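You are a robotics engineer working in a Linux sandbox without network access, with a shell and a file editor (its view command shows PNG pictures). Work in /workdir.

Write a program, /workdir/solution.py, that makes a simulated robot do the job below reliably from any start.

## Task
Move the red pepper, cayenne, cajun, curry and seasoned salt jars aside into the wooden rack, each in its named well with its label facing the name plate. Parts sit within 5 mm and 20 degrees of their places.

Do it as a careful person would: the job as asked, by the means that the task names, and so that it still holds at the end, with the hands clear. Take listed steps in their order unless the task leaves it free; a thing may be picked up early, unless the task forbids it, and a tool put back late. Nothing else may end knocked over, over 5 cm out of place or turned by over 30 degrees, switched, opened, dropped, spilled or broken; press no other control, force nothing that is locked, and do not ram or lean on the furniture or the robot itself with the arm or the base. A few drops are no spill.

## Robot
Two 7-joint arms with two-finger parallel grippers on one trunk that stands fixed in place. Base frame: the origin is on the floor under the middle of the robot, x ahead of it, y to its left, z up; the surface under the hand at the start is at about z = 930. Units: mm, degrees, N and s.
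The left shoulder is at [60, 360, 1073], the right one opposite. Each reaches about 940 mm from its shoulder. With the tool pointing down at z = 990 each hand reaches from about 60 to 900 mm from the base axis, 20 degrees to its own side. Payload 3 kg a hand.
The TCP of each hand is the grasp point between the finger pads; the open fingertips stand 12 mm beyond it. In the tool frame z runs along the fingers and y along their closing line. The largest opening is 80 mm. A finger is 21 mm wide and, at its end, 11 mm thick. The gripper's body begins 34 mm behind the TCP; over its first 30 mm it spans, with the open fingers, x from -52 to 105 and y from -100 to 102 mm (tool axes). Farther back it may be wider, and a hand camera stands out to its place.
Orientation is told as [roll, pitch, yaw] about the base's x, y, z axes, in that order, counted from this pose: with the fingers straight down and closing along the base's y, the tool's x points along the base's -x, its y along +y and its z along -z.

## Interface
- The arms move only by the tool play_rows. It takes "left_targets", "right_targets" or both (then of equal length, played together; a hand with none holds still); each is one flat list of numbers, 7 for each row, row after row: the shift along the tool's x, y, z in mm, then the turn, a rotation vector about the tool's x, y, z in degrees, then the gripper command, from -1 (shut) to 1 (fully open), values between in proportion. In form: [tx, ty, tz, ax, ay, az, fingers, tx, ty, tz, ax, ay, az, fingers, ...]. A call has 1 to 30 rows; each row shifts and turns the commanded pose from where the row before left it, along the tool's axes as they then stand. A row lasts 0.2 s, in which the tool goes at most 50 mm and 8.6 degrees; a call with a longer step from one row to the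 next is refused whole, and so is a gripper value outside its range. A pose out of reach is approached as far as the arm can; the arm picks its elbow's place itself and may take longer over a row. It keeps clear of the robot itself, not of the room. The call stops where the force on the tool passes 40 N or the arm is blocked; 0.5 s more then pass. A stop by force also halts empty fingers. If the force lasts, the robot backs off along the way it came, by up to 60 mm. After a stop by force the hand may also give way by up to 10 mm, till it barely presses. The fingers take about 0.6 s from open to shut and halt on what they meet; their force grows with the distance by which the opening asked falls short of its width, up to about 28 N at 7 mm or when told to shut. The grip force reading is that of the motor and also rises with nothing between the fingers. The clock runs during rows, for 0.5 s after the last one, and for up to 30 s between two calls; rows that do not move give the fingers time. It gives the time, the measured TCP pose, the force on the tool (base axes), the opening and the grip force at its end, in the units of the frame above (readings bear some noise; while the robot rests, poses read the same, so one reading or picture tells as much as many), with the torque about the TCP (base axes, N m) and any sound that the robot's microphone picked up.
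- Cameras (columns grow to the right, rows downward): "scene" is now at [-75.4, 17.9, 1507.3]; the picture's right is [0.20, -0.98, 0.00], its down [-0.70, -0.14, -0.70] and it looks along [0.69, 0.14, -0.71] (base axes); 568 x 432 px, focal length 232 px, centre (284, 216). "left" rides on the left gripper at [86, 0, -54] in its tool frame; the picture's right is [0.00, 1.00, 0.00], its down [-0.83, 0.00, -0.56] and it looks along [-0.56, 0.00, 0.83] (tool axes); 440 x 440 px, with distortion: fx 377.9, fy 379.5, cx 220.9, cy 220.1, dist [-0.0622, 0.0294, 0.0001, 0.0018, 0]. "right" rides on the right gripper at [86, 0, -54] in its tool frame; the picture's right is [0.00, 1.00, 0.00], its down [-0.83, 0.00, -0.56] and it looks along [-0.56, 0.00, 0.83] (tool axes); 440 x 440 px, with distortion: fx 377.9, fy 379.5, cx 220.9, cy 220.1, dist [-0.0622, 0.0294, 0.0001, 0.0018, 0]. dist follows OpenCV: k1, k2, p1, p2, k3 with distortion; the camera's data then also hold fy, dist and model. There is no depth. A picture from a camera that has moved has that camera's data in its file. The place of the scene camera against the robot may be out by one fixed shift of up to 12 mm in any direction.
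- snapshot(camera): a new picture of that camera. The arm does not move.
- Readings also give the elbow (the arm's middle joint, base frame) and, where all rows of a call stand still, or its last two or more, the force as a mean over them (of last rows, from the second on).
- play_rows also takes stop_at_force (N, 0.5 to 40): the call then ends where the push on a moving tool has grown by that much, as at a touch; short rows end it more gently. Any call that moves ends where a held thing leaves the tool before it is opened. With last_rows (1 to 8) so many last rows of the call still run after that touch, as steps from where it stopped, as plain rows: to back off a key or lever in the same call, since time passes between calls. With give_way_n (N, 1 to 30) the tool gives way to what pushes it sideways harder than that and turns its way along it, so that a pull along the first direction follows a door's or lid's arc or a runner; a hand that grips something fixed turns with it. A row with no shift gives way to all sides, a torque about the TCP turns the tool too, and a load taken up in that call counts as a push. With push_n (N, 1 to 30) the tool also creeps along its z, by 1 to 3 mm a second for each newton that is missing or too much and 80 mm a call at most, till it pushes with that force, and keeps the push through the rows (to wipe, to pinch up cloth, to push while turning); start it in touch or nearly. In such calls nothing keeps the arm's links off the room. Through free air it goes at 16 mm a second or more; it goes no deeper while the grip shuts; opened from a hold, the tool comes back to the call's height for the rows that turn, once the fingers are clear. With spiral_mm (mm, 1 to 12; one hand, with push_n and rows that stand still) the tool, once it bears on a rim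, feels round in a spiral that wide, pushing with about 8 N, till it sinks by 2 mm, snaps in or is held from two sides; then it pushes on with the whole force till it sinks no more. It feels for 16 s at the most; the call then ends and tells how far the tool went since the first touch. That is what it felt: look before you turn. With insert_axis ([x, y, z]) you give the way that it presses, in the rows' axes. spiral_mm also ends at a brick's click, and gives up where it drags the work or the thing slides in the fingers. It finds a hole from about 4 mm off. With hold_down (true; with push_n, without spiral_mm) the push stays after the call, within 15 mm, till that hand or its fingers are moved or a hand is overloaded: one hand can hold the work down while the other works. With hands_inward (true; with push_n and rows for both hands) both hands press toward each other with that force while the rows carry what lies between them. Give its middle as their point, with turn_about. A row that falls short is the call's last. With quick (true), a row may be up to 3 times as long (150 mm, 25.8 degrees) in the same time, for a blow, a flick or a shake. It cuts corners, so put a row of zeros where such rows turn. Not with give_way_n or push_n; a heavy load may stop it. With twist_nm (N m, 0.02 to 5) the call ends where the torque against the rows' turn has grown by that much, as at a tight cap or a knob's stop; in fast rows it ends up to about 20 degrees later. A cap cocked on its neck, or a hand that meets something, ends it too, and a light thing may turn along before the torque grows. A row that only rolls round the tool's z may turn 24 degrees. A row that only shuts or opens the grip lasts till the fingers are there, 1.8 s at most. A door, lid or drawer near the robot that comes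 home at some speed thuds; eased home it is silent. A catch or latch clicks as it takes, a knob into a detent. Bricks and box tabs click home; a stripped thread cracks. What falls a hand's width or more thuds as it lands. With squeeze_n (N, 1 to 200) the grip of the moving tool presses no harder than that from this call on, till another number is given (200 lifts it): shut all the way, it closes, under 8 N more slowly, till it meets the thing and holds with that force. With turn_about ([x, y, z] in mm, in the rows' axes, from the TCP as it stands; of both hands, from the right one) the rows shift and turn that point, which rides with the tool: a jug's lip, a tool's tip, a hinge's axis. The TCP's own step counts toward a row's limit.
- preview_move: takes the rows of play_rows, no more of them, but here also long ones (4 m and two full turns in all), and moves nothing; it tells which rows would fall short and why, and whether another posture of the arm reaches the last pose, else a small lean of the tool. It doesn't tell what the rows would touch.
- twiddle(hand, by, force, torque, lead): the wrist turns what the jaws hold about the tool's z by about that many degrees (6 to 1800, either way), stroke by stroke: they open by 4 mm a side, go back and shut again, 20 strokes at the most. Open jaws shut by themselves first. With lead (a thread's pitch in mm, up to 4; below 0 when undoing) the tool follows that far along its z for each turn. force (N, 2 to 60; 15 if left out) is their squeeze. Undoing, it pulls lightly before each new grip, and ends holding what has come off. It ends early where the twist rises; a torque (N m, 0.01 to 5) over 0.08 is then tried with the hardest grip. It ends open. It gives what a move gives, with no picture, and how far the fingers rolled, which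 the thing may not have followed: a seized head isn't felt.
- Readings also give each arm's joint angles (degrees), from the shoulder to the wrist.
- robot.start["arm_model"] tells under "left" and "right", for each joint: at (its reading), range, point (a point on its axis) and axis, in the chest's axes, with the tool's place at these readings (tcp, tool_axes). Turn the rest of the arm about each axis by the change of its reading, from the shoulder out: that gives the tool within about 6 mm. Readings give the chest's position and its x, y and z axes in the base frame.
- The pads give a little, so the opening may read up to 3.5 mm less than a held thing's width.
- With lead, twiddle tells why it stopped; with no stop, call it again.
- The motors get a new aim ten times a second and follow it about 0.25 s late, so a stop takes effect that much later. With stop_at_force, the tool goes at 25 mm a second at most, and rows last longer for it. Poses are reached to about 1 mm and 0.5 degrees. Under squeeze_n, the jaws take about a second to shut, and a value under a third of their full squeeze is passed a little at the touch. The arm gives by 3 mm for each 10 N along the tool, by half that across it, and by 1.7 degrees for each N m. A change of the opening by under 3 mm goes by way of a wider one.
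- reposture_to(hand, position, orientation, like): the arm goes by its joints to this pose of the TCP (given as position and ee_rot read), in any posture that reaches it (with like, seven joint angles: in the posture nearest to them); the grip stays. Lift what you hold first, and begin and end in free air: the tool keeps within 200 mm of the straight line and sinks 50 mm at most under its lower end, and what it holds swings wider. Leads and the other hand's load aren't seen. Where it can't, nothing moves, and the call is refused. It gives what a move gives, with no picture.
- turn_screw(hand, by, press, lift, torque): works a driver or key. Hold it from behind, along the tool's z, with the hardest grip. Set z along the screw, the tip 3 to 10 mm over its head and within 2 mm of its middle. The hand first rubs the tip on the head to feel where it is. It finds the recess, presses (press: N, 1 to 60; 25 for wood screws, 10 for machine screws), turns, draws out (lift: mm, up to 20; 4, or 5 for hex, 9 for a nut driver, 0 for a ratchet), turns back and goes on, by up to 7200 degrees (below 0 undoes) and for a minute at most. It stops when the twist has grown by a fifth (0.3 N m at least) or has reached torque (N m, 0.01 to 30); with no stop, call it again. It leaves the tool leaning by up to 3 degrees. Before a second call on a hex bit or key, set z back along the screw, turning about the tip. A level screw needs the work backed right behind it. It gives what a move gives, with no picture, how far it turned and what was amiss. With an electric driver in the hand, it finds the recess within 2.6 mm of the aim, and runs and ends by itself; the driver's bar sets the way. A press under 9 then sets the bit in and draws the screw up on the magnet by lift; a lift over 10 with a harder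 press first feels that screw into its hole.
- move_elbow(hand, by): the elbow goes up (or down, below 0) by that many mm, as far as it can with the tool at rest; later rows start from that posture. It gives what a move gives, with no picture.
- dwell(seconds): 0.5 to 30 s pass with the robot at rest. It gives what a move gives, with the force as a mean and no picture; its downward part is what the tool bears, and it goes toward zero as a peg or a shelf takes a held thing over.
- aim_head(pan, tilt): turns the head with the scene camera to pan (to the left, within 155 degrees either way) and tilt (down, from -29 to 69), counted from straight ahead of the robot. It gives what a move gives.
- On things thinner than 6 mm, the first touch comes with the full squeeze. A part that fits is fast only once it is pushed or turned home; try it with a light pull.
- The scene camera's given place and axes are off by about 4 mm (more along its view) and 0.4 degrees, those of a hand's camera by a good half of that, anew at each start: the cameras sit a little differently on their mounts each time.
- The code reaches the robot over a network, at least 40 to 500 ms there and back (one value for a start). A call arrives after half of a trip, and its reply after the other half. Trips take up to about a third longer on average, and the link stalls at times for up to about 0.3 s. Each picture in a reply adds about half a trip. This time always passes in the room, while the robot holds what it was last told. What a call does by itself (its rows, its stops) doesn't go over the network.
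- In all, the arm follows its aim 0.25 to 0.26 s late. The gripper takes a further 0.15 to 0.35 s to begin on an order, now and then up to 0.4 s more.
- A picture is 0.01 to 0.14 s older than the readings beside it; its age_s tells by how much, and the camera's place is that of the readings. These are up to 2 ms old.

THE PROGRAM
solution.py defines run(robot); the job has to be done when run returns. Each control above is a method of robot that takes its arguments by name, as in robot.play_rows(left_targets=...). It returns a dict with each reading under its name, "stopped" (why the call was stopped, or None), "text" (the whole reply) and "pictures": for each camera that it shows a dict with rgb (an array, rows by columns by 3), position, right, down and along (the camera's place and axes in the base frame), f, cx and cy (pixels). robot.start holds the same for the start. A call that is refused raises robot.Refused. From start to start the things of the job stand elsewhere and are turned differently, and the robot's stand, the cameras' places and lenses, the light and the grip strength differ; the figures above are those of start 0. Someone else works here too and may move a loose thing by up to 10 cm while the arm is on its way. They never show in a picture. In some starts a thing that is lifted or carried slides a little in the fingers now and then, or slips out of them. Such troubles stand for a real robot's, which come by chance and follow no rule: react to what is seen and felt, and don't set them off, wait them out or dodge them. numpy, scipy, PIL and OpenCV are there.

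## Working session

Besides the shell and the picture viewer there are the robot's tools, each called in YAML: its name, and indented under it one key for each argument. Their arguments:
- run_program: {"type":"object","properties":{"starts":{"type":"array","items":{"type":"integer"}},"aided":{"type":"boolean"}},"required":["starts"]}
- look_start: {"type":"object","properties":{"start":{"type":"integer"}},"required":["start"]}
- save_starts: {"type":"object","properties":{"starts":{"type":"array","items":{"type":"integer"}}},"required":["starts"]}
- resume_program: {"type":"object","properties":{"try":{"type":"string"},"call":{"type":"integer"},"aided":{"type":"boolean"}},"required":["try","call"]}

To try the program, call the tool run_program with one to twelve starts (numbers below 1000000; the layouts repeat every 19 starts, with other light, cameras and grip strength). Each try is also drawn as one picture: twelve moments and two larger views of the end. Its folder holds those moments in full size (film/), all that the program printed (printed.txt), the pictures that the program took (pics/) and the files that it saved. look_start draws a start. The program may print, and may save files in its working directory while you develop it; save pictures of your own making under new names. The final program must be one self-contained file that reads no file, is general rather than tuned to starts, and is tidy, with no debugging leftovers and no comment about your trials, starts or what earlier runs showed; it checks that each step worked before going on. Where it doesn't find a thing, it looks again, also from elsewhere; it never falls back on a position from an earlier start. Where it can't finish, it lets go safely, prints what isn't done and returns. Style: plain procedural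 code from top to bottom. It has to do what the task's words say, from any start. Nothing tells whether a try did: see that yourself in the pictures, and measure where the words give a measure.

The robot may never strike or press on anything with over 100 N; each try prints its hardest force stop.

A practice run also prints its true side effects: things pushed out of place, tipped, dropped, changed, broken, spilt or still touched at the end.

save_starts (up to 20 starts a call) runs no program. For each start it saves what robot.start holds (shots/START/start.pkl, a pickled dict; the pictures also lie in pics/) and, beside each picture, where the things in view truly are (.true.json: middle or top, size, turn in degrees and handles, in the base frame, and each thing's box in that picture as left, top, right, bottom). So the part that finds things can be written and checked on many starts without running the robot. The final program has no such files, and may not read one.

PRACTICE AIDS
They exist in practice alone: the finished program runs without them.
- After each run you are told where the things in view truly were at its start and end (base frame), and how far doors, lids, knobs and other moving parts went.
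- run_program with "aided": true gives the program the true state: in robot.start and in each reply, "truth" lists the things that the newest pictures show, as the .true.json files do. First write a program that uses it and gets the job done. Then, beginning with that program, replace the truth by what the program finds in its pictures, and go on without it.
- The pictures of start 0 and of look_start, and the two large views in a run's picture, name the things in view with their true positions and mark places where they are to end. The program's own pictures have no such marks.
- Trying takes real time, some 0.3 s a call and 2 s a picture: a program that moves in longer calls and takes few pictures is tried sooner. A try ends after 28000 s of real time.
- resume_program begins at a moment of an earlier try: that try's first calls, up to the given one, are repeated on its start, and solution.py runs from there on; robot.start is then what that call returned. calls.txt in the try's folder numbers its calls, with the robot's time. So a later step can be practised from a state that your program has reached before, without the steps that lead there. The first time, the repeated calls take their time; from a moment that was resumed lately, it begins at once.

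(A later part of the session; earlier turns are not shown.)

```bash
cd /workdir; ls; ls dev runs; cat dev/base.py; cat dev/vis0.py
```

```text
dev
pics
runs
shots
solution.py
start0
dev:
base.py
cal19.npy
cal20.npy
cal21.npy
cal22.npy
cal23.npy
cal24.npy
cal27.npy
cal28.npy
cal30.npy
cal32.npy
cal34.npy
cal35.npy
cam.py
hand.png
jar0.py
lefta.png
leftb.png
m.py
rack.npy
righta.png
rightb.png
sc0.png
sc1.png
sc2.png
sc3.png
summ.py
t.png
t1.py
t2.png
t2.py
t3.py
t4.py
t5.py
t6.py
tex0.pkl
tex1.pkl
v1.py
v2.py
vis0.py

runs:
002_start3
003_start2
004_start6
004_start7
005_start2
006_start19
006_start20
006_start21
006_start22
006_start23
006_start24
006_start27
006_start28
006_start30
006_start32
006_start34
006_start35
import numpy as np, cv2, pickle, time
from scipy.spatial.transform import Rotation as Rot
DOWN=np.diag([-1.,1,-1])
def pose(r,h):
    return np.array(r[h+'_position'],float), Rot.from_euler('xyz',r[h+'_ee_rot'],degrees=True).as_matrix()@DOWN
def orient(yaw,tilt=0):
    return Rot.from_euler('yz',[-tilt,yaw],degrees=True).as_matrix()@DOWN
def rows_to(p,R,p1,R1,g,step=40,turn=8):
    rv=Rot.from_matrix(R.T@R1).as_rotvec()
    n=int(max(1,np.ceil(np.linalg.norm(p1-p)/step),np.ceil(np.degrees(np.linalg.norm(rv))/turn)))
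    rows=[]
    for i in range(n):
        Ri=R@Rot.from_rotvec(rv*i/n).as_matrix()
        rows.append(list(Ri.T@(p1-p)/n)+list(np.degrees(rv)/n)+[g])
    return rows
S={'cmd':{},'last':{},'shots':[]}
def init(robot):
    for h in('left','right'):
        S['cmd'][h]=pose(robot.start,h); S['last'][h]=robot.start
def go(robot,h,p1,R1,g=1,**kw):
    p,R=S['cmd'][h]; p1=np.array(p1,float)
    rows=rows_to(p,R,p1,R1,g,step=kw.pop('step',40))
    for i in range(0,len(rows),30):
        r=robot.play_rows(**{h+'_targets':[float(v) for r in rows[i:i+30] for v in r]},**kw)
        if r['stopped']: break
    S['last'][h]=r
    pm,Rm=pose(r,h)
    e=np.linalg.norm(pm-p1); a=np.degrees(Rot.from_matrix(Rm.T@R1).magnitude())
    S['cmd'][h]=(p1,R1)
    if r['stopped'] or e>6 or a>3:
        S['cmd'][h]=(pm,Rm); print('OFF',h,p1,e,a,r['text'].split('\n')[-1])
    S.setdefault('log',[]).append((h,p1,R1,pm,Rm,r[h+'_joint angles']))
    return r
def snap(robot,h,tag):
    r=robot.snapshot(camera=h)
    S['shots'].append(dict(tag=tag,hand=h,pic=r['pictures'][h],truth=r.get('truth'),tool={k:pose(S['last'][k],k) for k in('left','right')},opening={k:S['last'][k][k+'_opening'] for k in('left','right')}))
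def dump(robot):
    pickle.dump(dict(shots=S['shots'],log=S['log'],start=robot.start),open('data.pkl','wb'))
def brief(r,h):
    return {k.replace(h+'_',''):v for k,v in r.items() if k.startswith(h) or k in('time','stopped')}
import numpy as np, cv2, pickle, time, itertools
from scipy.spatial.transform import Rotation as Rot
from scipy.optimize import least_squares
COUNTER=930.
SIZE=440; F=378.
K=np.array([[F,0,220],[0,F,220],[0,0,1]])
FINGERS=np.zeros((SIZE,SIZE),bool); FINGERS[310:,:105]=True; FINGERS[310:,335:]=True
def make_view(pic,hand):
    k=np.array([[pic['f'],0,pic['cx']],[0,pic['fy'],pic['cy']],[0,0,1]])
    mx,my=cv2.initUndistortRectifyMap(k,np.array(pic['dist']),None,K,(SIZE,SIZE),cv2.CV_32FC1)
    rgb=cv2.remap(pic['rgb'],mx,my,cv2.INTER_CUBIC,borderMode=cv2.BORDER_REPLICATE)
    R=Rot.from_matrix(np.array([pic['right'],pic['down'],pic['along']])).as_matrix()
    return dict(hand=hand,rgb=rgb,R0=R,C0=np.array(pic['position']),R=R,C=np.array(pic['position']),free=~FINGERS)
def corrected(v,m):
    return Rot.from_rotvec(np.radians(m[3:6])).as_matrix()@v['R0'], v['C0']+m[:3]@v['R0']
def plane_h(v,origin,ax,ay):
    return K@v['R']@np.column_stack([ax,ay,origin-v['C']])
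def warp(img,H,size):
    return cv2.warpPerspective(img,H,size,flags=cv2.INTER_LINEAR|cv2.WARP_INVERSE_MAP)
def hit(R,C,uv,z,fs=1.):
    d=np.column_stack([(uv-220)/(F*fs),np.ones(len(uv))])@R
    return C+d*((z-C[2])/d[:,2])[:,None]
def matches(views):
    px=1.25; origin=np.array([250,-700,COUNTER]); size=(600,1200)
    tops=[]
    for v in views:
        H=plane_h(v,origin,[px,0,0],[0,px,0])
        g=cv2.GaussianBlur(warp(cv2.cvtColor(v['rgb'],cv2.COLOR_RGB2GRAY),H,size).astype('f4'),(0,0),1.0)
        g=128+80*np.log((g+15)/(cv2.GaussianBlur(g,(0,0),8)+15))
        X,Y=np.meshgrid(np.arange(size[0])*px+origin[0]-v['C'][0],np.arange(size[1])*px+origin[1]-v['C'][1])
        ok=warp(v['free'].astype('u1'),H,size)*(np.hypot(X,Y)<1.3*(v['C'][2]-COUNTER))*(X*v['R'][2,0]+Y*v['R'][2,1]+(COUNTER-v['C'][2])*v['R'][2,2]>0)
        tops.append((np.clip(g,0,255).astype('u1'),cv2.erode(ok,np.ones((31,31))),H))
    out=[]
    for i,j in itertools.combinations(range(len(views)),2):
        (a,ma,Ha),(b,mb,Hb)=tops[i],tops[j]
        both=ma&mb
        grid=np.argwhere(both[::24,::24])[:,::-1].astype('f4')*24
        if len(grid)<15: continue
        p,st,err=cv2.calcOpticalFlowPyrLK(a,b,grid,None,winSize=(23,23),maxLevel=2)
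        ok=(st.ravel()>0)&(err.ravel()<9)&(np.linalg.norm(p-grid,axis=1)<10)
        if ok.sum()<12: continue
        out.append((i,j,cv2.perspectiveTransform(grid[ok][None],Ha)[0],cv2.perspectiveTransform(p[ok][None],Hb)[0]))
    return out
def calibrate(views,usef=False,verbose=False):
    M=matches(views)
    def res(x):
        m={'left':x[:7],'right':x[7:14]}
        cams=[corrected(v,m[v['hand']]) for v in views]
        fs=[1+m[v['hand']][6]*.01*usef for v in views]
        r=[(hit(*cams[i],a,COUNTER+x[14],fs[i])-hit(*cams[j],b,COUNTER+x[14],fs[j]))[:,:2].ravel() for i,j,a,b in M]
        return np.concatenate(r+[x*.1])
    s=least_squares(res,np.zeros(15),loss='cauchy',f_scale=.5,diff_step=None,x_scale=1.)
    if verbose: print(len(M),len(s.fun),'before %.2f after %.2f'%(np.median(abs(res(np.zeros(15)))),np.median(abs(s.fun))),s.x.round(2))
    return s.x,M,s
def load(s,run='006'):
    d=pickle.load(open(f'/workdir/runs/{run}_start{s}/data.pkl','rb'))
    V=[]
    for x in d['shots']:
        if x['hand']=='scene': continue
        v=make_view(x['pic'],x['hand']); v['tag']=x['tag']; v['tool']=x['tool'][x['hand']]; V.append(v)
    return V,{t['name']:t for t in d['start']['truth']},d
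STARTS=[19,20,21,22,23,24,27,28,30,32,34,35]
if __name__=='__main__':
    np.set_printoptions(linewidth=200,suppress=True)
    for s in STARTS[:6]:
        V,T,d=load(s)
        S=[v for v in V if v['tag'][0] in 'ABCDE' and v['tag'][2]==0]
        t=time.time(); calibrate(S,False,True); print('  t',time.time()-t)
        x,M,sol=calibrate(S,True,True)
        for h,m in(('left',x[:7]),('right',x[7:14])):
            v=[v for v in S if v['hand']==h][0]; p,R=v['tool']
            print('   ',h,'given',((v['C0']-p)@R).round(1),'fit',((corrected(v,m)[1]-p)@R).round(1))
```

```bash
cd /workdir; cat dev/t2.py; echo ------; cat dev/t3.py; echo ------; cat dev/jar0.py; echo -----; cat dev/t5.py; echo -----; cat dev/t6.py
```

```text
import sys; sys.path.insert(0,'dev')
from vis0 import *
from scipy import ndimage as ni
def loadcal(s):
    import os
    V,T,d=load(s)
    fn=f'dev/cal{s}.npy'
    if not os.path.exists(fn):
        np.save(fn,calibrate([v for v in V if v['tag'][0] in 'ABCDE' and len(v['tag'][0])==1])[0])
    x=np.load(fn)
    for v in V: v['R'],v['C']=corrected(v,x[:7] if v['hand']=='left' else x[7:14])
    return V,T,d
CELL=5.; X0,Y0=200.,-650.; NX,NY=176,280; ZS=np.arange(COUNTER+10,1300,5.)
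def stereo(a,b):
    base=b['C']-a['C']
    if base@a['R'][0]<0: a,b,base=b,a,-base
    x=base/np.linalg.norm(base); y=np.cross(a['R'][2],x); y/=np.linalg.norm(y)
    R=np.array([x,y,np.cross(x,y)])
    Hs=[K@v['R']@R.T@np.linalg.inv(K) for v in(a,b)]
    ims=[warp(cv2.GaussianBlur(v['rgb'],(0,0),.7),H,(SIZE,SIZE)) for v,H in zip((a,b),Hs)]
    free=[warp(v['free'].astype('u1'),H,(SIZE,SIZE))>0 for v,H in zip((a,b),Hs)]
    n=144
    sg=cv2.StereoSGBM_create(0,n,5,P1=400,P2=2400,uniquenessRatio=8,speckleWindowSize=80,speckleRange=2,preFilterCap=31,mode=cv2.STEREO_SGBM_MODE_HH)
    def disp(l,r):
        return sg.compute(*[cv2.copyMakeBorder(np.ascontiguousarray(i),0,0,n,0,cv2.BORDER_CONSTANT) for i in(l,r)])[:,n:]/16.
    D=[disp(*ims),disp(ims[1][:,::-1],ims[0][:,::-1])[:,::-1]]
    out=[]
    rows,cols=np.indices((SIZE,SIZE))
    for k,v in enumerate((a,b)):
        c=np.rint(cols+(2*k-1)*D[k]).astype(int); inside=(c>=0)&(c<SIZE); c=np.clip(c,0,SIZE-1)
        g=cv2.cvtColor(ims[k],cv2.COLOR_RGB2GRAY).astype('f4')
        tex=cv2.blur(abs(cv2.Sobel(g,-1,1,0))/8,(11,11))/(cv2.blur(g,(11,11))+30)
        ok=(D[k]>5)&inside&free[k]&free[1-k][rows,c]&(abs(D[1-k][rows,c]-D[k])<1.2)
        depth=np.where(ok,F*np.linalg.norm(base)/np.maximum(D[k],1),0).astype('f4')
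        out.append(dict(R=R,C=v['C'],depth=depth,tex=tex,rgb=ims[k]))
    return out
def fuse(maps):
    passes=np.zeros((len(ZS),NY,NX),'u1'); hits=passes.copy()
    X,Y=np.meshgrid(X0+CELL*np.arange(NX),Y0+CELL*np.arange(NY))
    for m in maps:
        d=m['depth']
        near=cv2.erode(np.where(d>0,d,1e5).astype('f4'),np.ones((3,3))); near[d==0]=0
        near[m['tex']<.006]=0
        flat=((X-m['C'][0])*m['R'][2,0]+(Y-m['C'][1])*m['R'][2,1]).astype('f4')
        for k,z in enumerate(ZS):
            H=plane_h(m,np.array([X0,Y0,z]),[CELL,0,0],[0,CELL,0])
            seen=cv2.warpPerspective(near,H,(NX,NY),flags=cv2.INTER_NEAREST|cv2.WARP_INVERSE_MAP)
            own=flat+np.float32((z-m['C'][2])*m['R'][2,2])
            ok=(seen>0)&(own>40)
            tol=4+own*own*(.5/F/45)
            passes[k]+=ok&(seen>own+tol); hits[k]+=ok&(abs(seen-own)<tol)
    return passes,hits
def heights(passes,hits):
    free=(passes>=2)&(passes>2*hits.astype(int))
    run=ni.minimum_filter1d(free,3,axis=0,origin=-1)
    first=np.where(run.any(0),ZS[run.argmax(0)]-5,1300)
    solid=(hits>=3)&(passes<=hits)
    top=np.where(solid.any(0),ZS[::-1][solid[::-1].argmax(0)],COUNTER)
    return first,top
def show(h):
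    return cv2.applyColorMap(np.clip((h-COUNTER)/370*255,0,255).astype('u1'),cv2.COLORMAP_TURBO).T.transpose(1,2,0)[::-1,::-1]
if __name__=='__main__':
    rows=[]
    for s in map(int,sys.argv[1:]):
        V,T,d=loadcal(s)
        S=[v for v in V if v['tag'][0] in ('A','B','C','D')]
        t=time.time(); maps=[m for i in range(0,len(S),2) for m in stereo(S[i],S[i+1])]; print(time.time()-t)
        p,h=fuse(maps); print(time.time()-t)
        first,top=heights(p,h)
        rows.append(np.hstack([cv2.resize(show(x),None,fx=3,fy=3,interpolation=0) for x in(first,top)]))
    cv2.imwrite('dev/t.png',np.vstack(rows))
    sel=[maps[i] for i in (4,6,8,22)]
    cv2.imwrite('dev/t2.png',np.vstack([np.hstack([m['rgb'][::-1,::-1,::-1] for m in sel]),np.hstack([cv2.applyColorMap(np.clip(F*45/np.where(m['depth']>0,m['depth'],1e9)*3,0,255).astype('u1'),cv2.COLORMAP_TURBO)[::-1,::-1] for m in sel])]))
------
import sys; sys.path.insert(0,'dev')
from t2 import *
px=.5; W,Hh=840,280
def rackwarp(v,c,yaw,z=956,px=px,size=(W,Hh)):
    ax=np.array([np.cos(yaw),np.sin(yaw),0]); ay=np.array([np.sin(yaw),-np.cos(yaw),0])
    o=np.array([c[0],c[1],z])-ax*px*(size[0]-1)/2-ay*px*(size[1]-1)/2
    H=plane_h(v,o,ax*px,ay*px)
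    return warp(v['rgb'].astype('f4')/np.median(v['rgb'][v['free']],0).astype('f4')*128,H,size),cv2.erode(warp(v['free'].astype('f4'),H,size),np.ones((5,5)))>.99
acc=[];
for s in STARTS:
    if s in(24,27,32): continue
    V,T,d=loadcal(s); t=T['wooden spice rack']
    a=0;n=0
    for v in V:
        if np.hypot(*(v['C'][:2]-t['centre'][:2]))>330 or v['tag'][0] in('look','above'): continue
        im,m=rackwarp(v,t['centre'],np.radians(t['yaw'])); a=a+im*m[...,None]; n=n+m
    acc.append(a/np.maximum(n,1)[...,None])
# align
ref=acc[0]
for it in range(2):
    al=[];Ws=[]
    mask=np.zeros((Hh,W),'u1'); mask[34:-34,36:-36]=1
    for a in acc:
        Wm=np.eye(2,3,dtype='f4')
        cc,Wm=cv2.findTransformECC(ref.mean(2).astype('f4'),a.mean(2).astype('f4'),Wm,cv2.MOTION_EUCLIDEAN,(3,100,1e-5),mask,5)
        Ws.append(Wm)
    mW=np.mean(Ws,0)
    for a,Wm in zip(acc,Ws):
        Wn=(np.vstack([Wm,[0,0,1]])@np.linalg.inv(np.vstack([mW,[0,0,1]])))[:2]
        al.append(cv2.warpAffine(a,Wn,(W,Hh),flags=cv2.INTER_LINEAR|cv2.WARP_INVERSE_MAP))
        if it: print(((Wn@[W/2,Hh/2,1]-[W/2,Hh/2])*px).round(2),np.degrees(Wn[1,0]).round(2))
    ref=np.median(al,0)
np.save('dev/rack.npy',ref)
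im=cv2.resize(np.clip(ref,0,255).astype('u1'),None,fx=2,fy=2,interpolation=cv2.INTER_CUBIC)
for x in range(-200,201,10):
    im[::4,int(W+x*4)]=(255,255,255); 
    if x%20==0: cv2.putText(im,str(x),(int(W+x*4),15),0,.4,(255,0,0))
for y in range(-60,61,10):
    im[int(Hh+y*4),::4]=255; cv2.putText(im,str(y),(0,int(Hh+y*4)),0,.4,(255,0,0))
cv2.imwrite('dev/t.png',im[:,:,::-1])
g=cv2.GaussianBlur(ref.mean(2).astype('f4'),(0,0),1)
from scipy.optimize import minimize
th=np.linspace(0,2*np.pi,120)
def f(x):
    S=lambda r: ni.map_coordinates(g,[(x[1]+r*np.sin(th))/px+(Hh-1)/2,(x[0]+r*np.cos(th))/px+(W-1)/2],order=3)
    return -(S(x[2]+.6)-S(x[2]-.6)).mean()
for x in (-151,-83,-14,55,139):
    best=min((minimize(f,[x+dx,y,r],method='Nelder-Mead') for y in(-12,-9) for dx in(-2,1) for r in ((26,28) if x<100 else (36,38))),key=lambda r:r.fun)
    print(best.x.round(2),best.fun)
------
import sys; sys.path.insert(0,'/workdir/dev')
from t2 import *
COLS=96; STEP=1.5
OUT={'red pepper':[(24,9,24,84),(24.3,91,24.3,106)],
 'cayenne':[(24,9,24,84),(24.3,91,24.3,106)],
 'cajun':[(21.5,3,21.5,15),(23.7,18,23.7,78),(23.7,91,23.7,103)],
 'curry':[(1,4,1,79),(22,79,18,88),(22.3,99,22.3,112.5),(22,113,4,113)],
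 'seasoned salt':[(33,2.5,34.6,8.5),(34.6,8.5,34.6,41.5),(34.6,41.5,32,47.5),(18.8,61.5,18.8,73.5),(18.5,74,3.5,74)]}
TRUE={'red pepper':'red pepper jar','cayenne':'cayenne pepper jar','cajun':'cajun seasoning jar','curry':'curry powder jar','seasoned salt':'seasoned salt jar'}
def surface(outline):
    th=2*np.pi*np.arange(COLS)/COLS
    P=[];N=[];A=[]
    for r0,z0,r1,z1 in outline:
        L=np.hypot(r1-r0,z1-z0); n=int(round(L/STEP))
        for t in (np.arange(n)+.5)/n:
            r=np.full(COLS,r0+(r1-r0)*t); face=th
            if r0==1:
                faces=np.arange(8)*np.pi/4; dist=np.tile([23.4,24.,21.5,24.],2)
                rr=dist[:,None]/np.maximum(np.cos(th-faces[:,None]),1e-6); r=rr.min(0); face=faces[rr.argmin(0)]
            P.append(np.stack([r*np.cos(th),r*np.sin(th),np.full(COLS,z0+(z1-z0)*t)],-1))
            N.append(np.stack([np.cos(face)*(z1-z0)/L,np.sin(face)*(z1-z0)/L,np.full(COLS,(r0-r1)/L)],-1))
            A.append(r*2*np.pi/COLS*L/n/np.cos(th-face))
    return [np.array(x,'f4') for x in(P,N,A)]
def logc(rgb): 
    l=np.log(rgb.astype('f4')+12); return np.stack([l.mean(-1),l[...,0]-l[...,1],l[...,2]-l[...,1]],-1)
def unlog(c):
    g=c[...,0]-(c[...,1]+c[...,2])/3
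    return np.clip(np.exp(np.stack([g+c[...,1],g,g+c[...,2]],-1)+4.75)-12,0,255).astype('u1')
def Rz(a): return Rot.from_euler('z',a,degrees=True).as_matrix()
def look(v,img,P,N,t,R):
    M=v['R']@R; o=v['R']@(t-v['C'])
    Q=P@M.T.astype('f4')+o.astype('f4'); n=N@M.T.astype('f4')
    d=np.linalg.norm(Q,axis=-1); cos=-(Q*n).sum(-1)/d
    u=Q[...,0]/Q[...,2]*F+220; w=Q[...,1]/Q[...,2]*F+220
    ok=cv2.remap(v['free'].astype('u1'),u,w,cv2.INTER_NEAREST)>0
    return cv2.remap(img,u,w,cv2.INTER_LINEAR,borderMode=cv2.BORDER_REPLICATE),np.maximum(cos,0)*ok,d
-----
import sys; sys.path.insert(0,'dev')
from jar0 import *
from scipy.optimize import minimize
tex={};ims=[]
DZ={'red pepper':2.7,'cayenne':2.5,'cajun':3.5,'curry':4,'seasoned salt':2.5}
for s in (7,6):
    d=pickle.load(open(f'runs/004_start{s}/data.pkl','rb')); T={t['name']:t for t in d['start']['truth']}
    for n,tn in TRUE.items():
        sh=[x for x in d['shots'] if x['tag'][0]==tn]
        if not sh: continue
        p,R=[x for x in sh if x['tag'][1]=='grasped'][0]['tool']['right']
        tj=R.T@(np.array([p[0],p[1],930])-p); Rj=R.T@Rz(T[tn]['yaw']-90)
        P,N,A=surface(OUT[n]); V=[]
        for x in sh:
            if x['tag'][1]!='side': continue
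            v=make_view(x['pic'],'left'); l=logc(cv2.GaussianBlur(v['rgb'],(0,0),.6)); 
            v['log']=l-np.median(l[:130].reshape(-1,3),0); v['tool']=x['tool']['right']; V.append(v)
        lab=(P[:,0,2]>12)&(P[:,0,2]<(72 if 'salt' not in n else 47))
        def get(x):
            o=[look(v,v['log'],P,N,v['tool'][0]+v['tool'][1]@(tj+[x[2],x[3],0])+[x[0],x[1],DZ[n]],v['tool'][1]@Rj) for v in V]
            c=np.array([a[0] for a in o]); w=np.array([np.clip(a[1]-.45,0,1)**2 for a in o])[...,None]
            return c,w
        def f(x):
            c,w=get(x); hp=np.array([a-cv2.GaussianBlur(a,(0,0),3) for a in c])
            m=(hp*w).sum(0)/(w.sum(0)+1e-6)
            return ((hp-m)**2*w)[:,lab].sum()/(hp**2*w)[:,lab].sum()+.002*x[1]**2
        r=minimize(f,np.zeros(4),method='Powell',options=dict(xtol=.02,ftol=1e-3)); print(n,r.x.round(2),r.fun)
        c,w=get(r.x); tex[n]=(c*w).sum(0)/(w.sum(0)+1e-9)
        im=unlog(tex[n]+[.5,0,0])[::-1]; ims.append(np.pad(np.roll(im,48,1),((0,80-len(im)),(0,2),(0,0))))
pickle.dump(tex,open('dev/tex0.pkl','wb'))
cv2.imwrite('dev/t.png',cv2.resize(np.hstack(ims),None,fx=3.5,fy=3.5,interpolation=cv2.INTER_CUBIC)[:,:,::-1])
-----
import sys; sys.path.insert(0,'dev')
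from jar0 import *
from scipy.optimize import minimize
def prep(V):
    for h in('left','right'):
        W=[v for v in V if v['hand']==h]
        for v in W: v['log']=logc(cv2.GaussianBlur(v['rgb'],(0,0),.7))
        g=np.median([np.median(v['log'][:300:4,::4].reshape(-1,3),0) for v in W],0)
        for v in W: v['log']=(v['log']-g).astype('f4')
if __name__=='__main__':
    tex0=pickle.load(open('dev/tex0.pkl','rb'))
    acc={n:[] for n in TRUE}
    for s in STARTS:
        V,T,d=loadcal(s); prep(V)
        for n,tn in TRUE.items():
            P,N,A=surface(OUT[n]); t=np.array(T[tn]['centre'][:2]+[930.]); R=Rz(T[tn]['yaw']-90)
            lab=(P[:,0,2]>10)&(P[:,0,2]<(70 if 'salt' not in n else 47))
            t0=tex0[n]; hp0=(t0-cv2.GaussianBlur(t0,(0,0),3))[lab]*[1,2,2]
            for v in V:
                if np.linalg.norm(v['C']-t)>470: continue
                def get(x):
                    c,cos,dd=look(v,v['log'],P,N,t+x[0]*v['R'][0]+x[1]*v['R'][1],R); return c,np.clip(cos-.25,0,1),dd
                c,w,dd=get([0,0])
                if (w[lab]>0).mean()<.25: continue
                def f(x):
                    c,w,_=get(x); hp=(c-cv2.GaussianBlur(c,(0,0),3))[lab]*[1,2,2]; w=w[lab][...,None]
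                    return -(hp*hp0*w).sum()/np.sqrt((hp*hp*w).sum()*(hp0*hp0*w).sum())
                r=minimize(f,[0,0],method='Nelder-Mead',options=dict(initial_simplex=[[0,0],[1,0],[0,1]],xatol=.1,fatol=.01))
                if r.fun<-.45 and abs(r.x).max()<5 and (n!='curry' or r.fun<-.5):
                    c,w,dd=get(r.x); acc[n].append((c,w*(300/dd)**2,r.x,r.fun,v['tag'][0]))
    tex={};ims=[]
    for n in TRUE:
        c=np.array([a[0] for a in acc[n]]); w=np.array([a[1] for a in acc[n]])[...,None]
        print(n,len(c),np.median([a[2] for a in acc[n]],0),np.std([a[2] for a in acc[n]],0),np.median([a[3] for a in acc[n]]),w.sum(0).min())
        m=(c*w).sum(0)/(w.sum(0)+1e-9)
        for it in range(4):
            e=c-m; gain=(e[...,:1]*w).sum((1,2),keepdims=True)/w.sum((1,2),keepdims=True); cc=c-gain*[1,0,0]
            e=((cc-m)/[.3,.08,.08])**2; ww=w/(1+e.sum(-1,keepdims=True)/3)**2
            m=(cc*ww).sum(0)/(ww.sum(0)+1e-9)
        tex[n]=m.astype('f4'); sd=np.sqrt(((cc-m)**2*w).sum(0)/(w.sum(0)+1e-9))
        ims.append(np.vstack([np.pad(np.roll(im[::-1],48,1),((0,80-len(im)),(0,2),(0,0))) for im in (unlog(m+[.1,0,0]),np.clip(sd*[400,1500,1500],0,255).astype('u1'))]))
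    pickle.dump(tex,open('dev/tex1.pkl','wb'))
    cv2.imwrite('dev/t.png',cv2.resize(np.hstack(ims),None,fx=3.5,fy=3.5,interpolation=cv2.INTER_CUBIC)[:,:,::-1])
```

```bash
cd /workdir; cat solution.py
```

```text
import numpy as np, cv2, pickle, time
from scipy.spatial.transform import Rotation as Rot
DOWN=np.diag([-1.,1,-1])
def pose(r,h):
    return np.array(r[h+'_position'],float), Rot.from_euler('xyz',r[h+'_ee_rot'],degrees=True).as_matrix()@DOWN
def orient(yaw,tilt=0):
    return Rot.from_euler('yz',[-tilt,yaw],degrees=True).as_matrix()@DOWN
def rows_to(p,R,p1,R1,g,step=40,turn=8):
    rv=Rot.from_matrix(R.T@R1).as_rotvec()
    n=int(max(1,np.ceil(np.linalg.norm(p1-p)/step),np.ceil(np.degrees(np.linalg.norm(rv))/turn)))
    rows=[]
    for i in range(n):
        Ri=R@Rot.from_rotvec(rv*i/n).as_matrix()
        rows.append(list(Ri.T@(p1-p)/n)+list(np.degrees(rv)/n)+[g])
    return rows
S={'cmd':{},'last':{},'shots':[]}
def init(robot):
    for h in('left','right'):
        S['cmd'][h]=pose(robot.start,h); S['last'][h]=robot.start
def go(robot,h,p1,R1,g=1,**kw):
    p,R=S['cmd'][h]; p1=np.array(p1,float)
    rows=rows_to(p,R,p1,R1,g,step=kw.pop('step',40))
    for i in range(0,len(rows),30):
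        r=robot.play_rows(**{h+'_targets':[float(v) for r in rows[i:i+30] for v in r]},**kw)
        if r['stopped']: break
    S['last'][h]=r
    pm,Rm=pose(r,h)
    e=np.linalg.norm(pm-p1); a=np.degrees(Rot.from_matrix(Rm.T@R1).magnitude())
    S['cmd'][h]=(p1,R1)
    if r['stopped'] or e>6 or a>3:
        S['cmd'][h]=(pm,Rm); print('OFF',h,p1,e,a,r['text'].split('\n')[-1])
    S.setdefault('log',[]).append((h,p1,R1,pm,Rm,r[h+'_joint angles']))
    return r
def snap(robot,h,tag):
    r=robot.snapshot(camera=h)
    S['shots'].append(dict(tag=tag,hand=h,pic=r['pictures'][h],truth=r.get('truth'),tool={k:pose(S['last'][k],k) for k in('left','right')},opening={k:S['last'][k][k+'_opening'] for k in('left','right')}))
def dump(robot):
    pickle.dump(dict(shots=S['shots'],log=S['log'],start=robot.start),open('data.pkl','wb'))
def brief(r,h):
    return {k.replace(h+'_',''):v for k,v in r.items() if k.startswith(h) or k in('time','stopped')}
def run(robot):
    init(robot)
    T={t['name']:t for t in robot.start['truth']}
    for h,sg in (('left',1),('right',-1)):
        p=S['cmd'][h][0]
        go(robot,h,[p[0]-30,p[1],1300],orient(0))
        go(robot,h,[380,sg*480,1300],orient(0,-5))
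    for h,sg in (('left',1),('right',-1)):
        for y in ((560,350,140) if sg>0 else (-460,-250,-40)):
            for dy in (0,-45*sg):
                go(robot,h,[380,y+dy,1300],orient(0,-5)); snap(robot,h,('A',y,dy))
        for y in ((60,280) if sg>0 else (-60,-280)):
            for dy in (0,45*sg):
                go(robot,h,[560,y+dy,1300],orient(0,18)); snap(robot,h,('B',y,dy))
        for y in ((400,170) if sg>0 else (-400,-170)):
            for dy in (0,-45*sg):
                go(robot,h,[600,y+dy,1290],orient(0,-10)); snap(robot,h,('C',y,dy))
        for dx in (0,45):
            go(robot,h,[560+dx,sg*380,1290],orient(-sg*70,5)); snap(robot,h,('D',0,dx))
        go(robot,h,[500,sg*200,1290],orient(0,0))
        go(robot,h,[500,sg*150,1290],orient(sg*70,0)); snap(robot,h,('E',0,0))
        go(robot,h,[500,sg*200,1290],orient(0,0))
        for n in ('red pepper jar','cayenne pepper jar','cajun seasoning jar','curry powder jar','seasoned salt jar'):
            c=T[n]['centre']
            if (c[1]>0)==(sg>0):
                go(robot,h,[c[0]-120,c[1],1150],orient(0,8)); snap(robot,h,('look',n,0))
                if c[0]<620:
                    go(robot,h,[c[0],c[1],1085],orient(0,0)); snap(robot,h,('above',n,0))
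                    go(robot,h,[c[0]-120,c[1],1150],orient(0,8))
        if sg>0:
            c=T['wooden spice rack']['centre']
            go(robot,h,[c[0]-60,c[1],1180],orient(0,-10)); snap(robot,h,('rack',0,0))
        go(robot,h,[380,sg*480,1300],orient(0,0))
    snap(robot,'scene',('scene',0,0))
    dump(robot)
```

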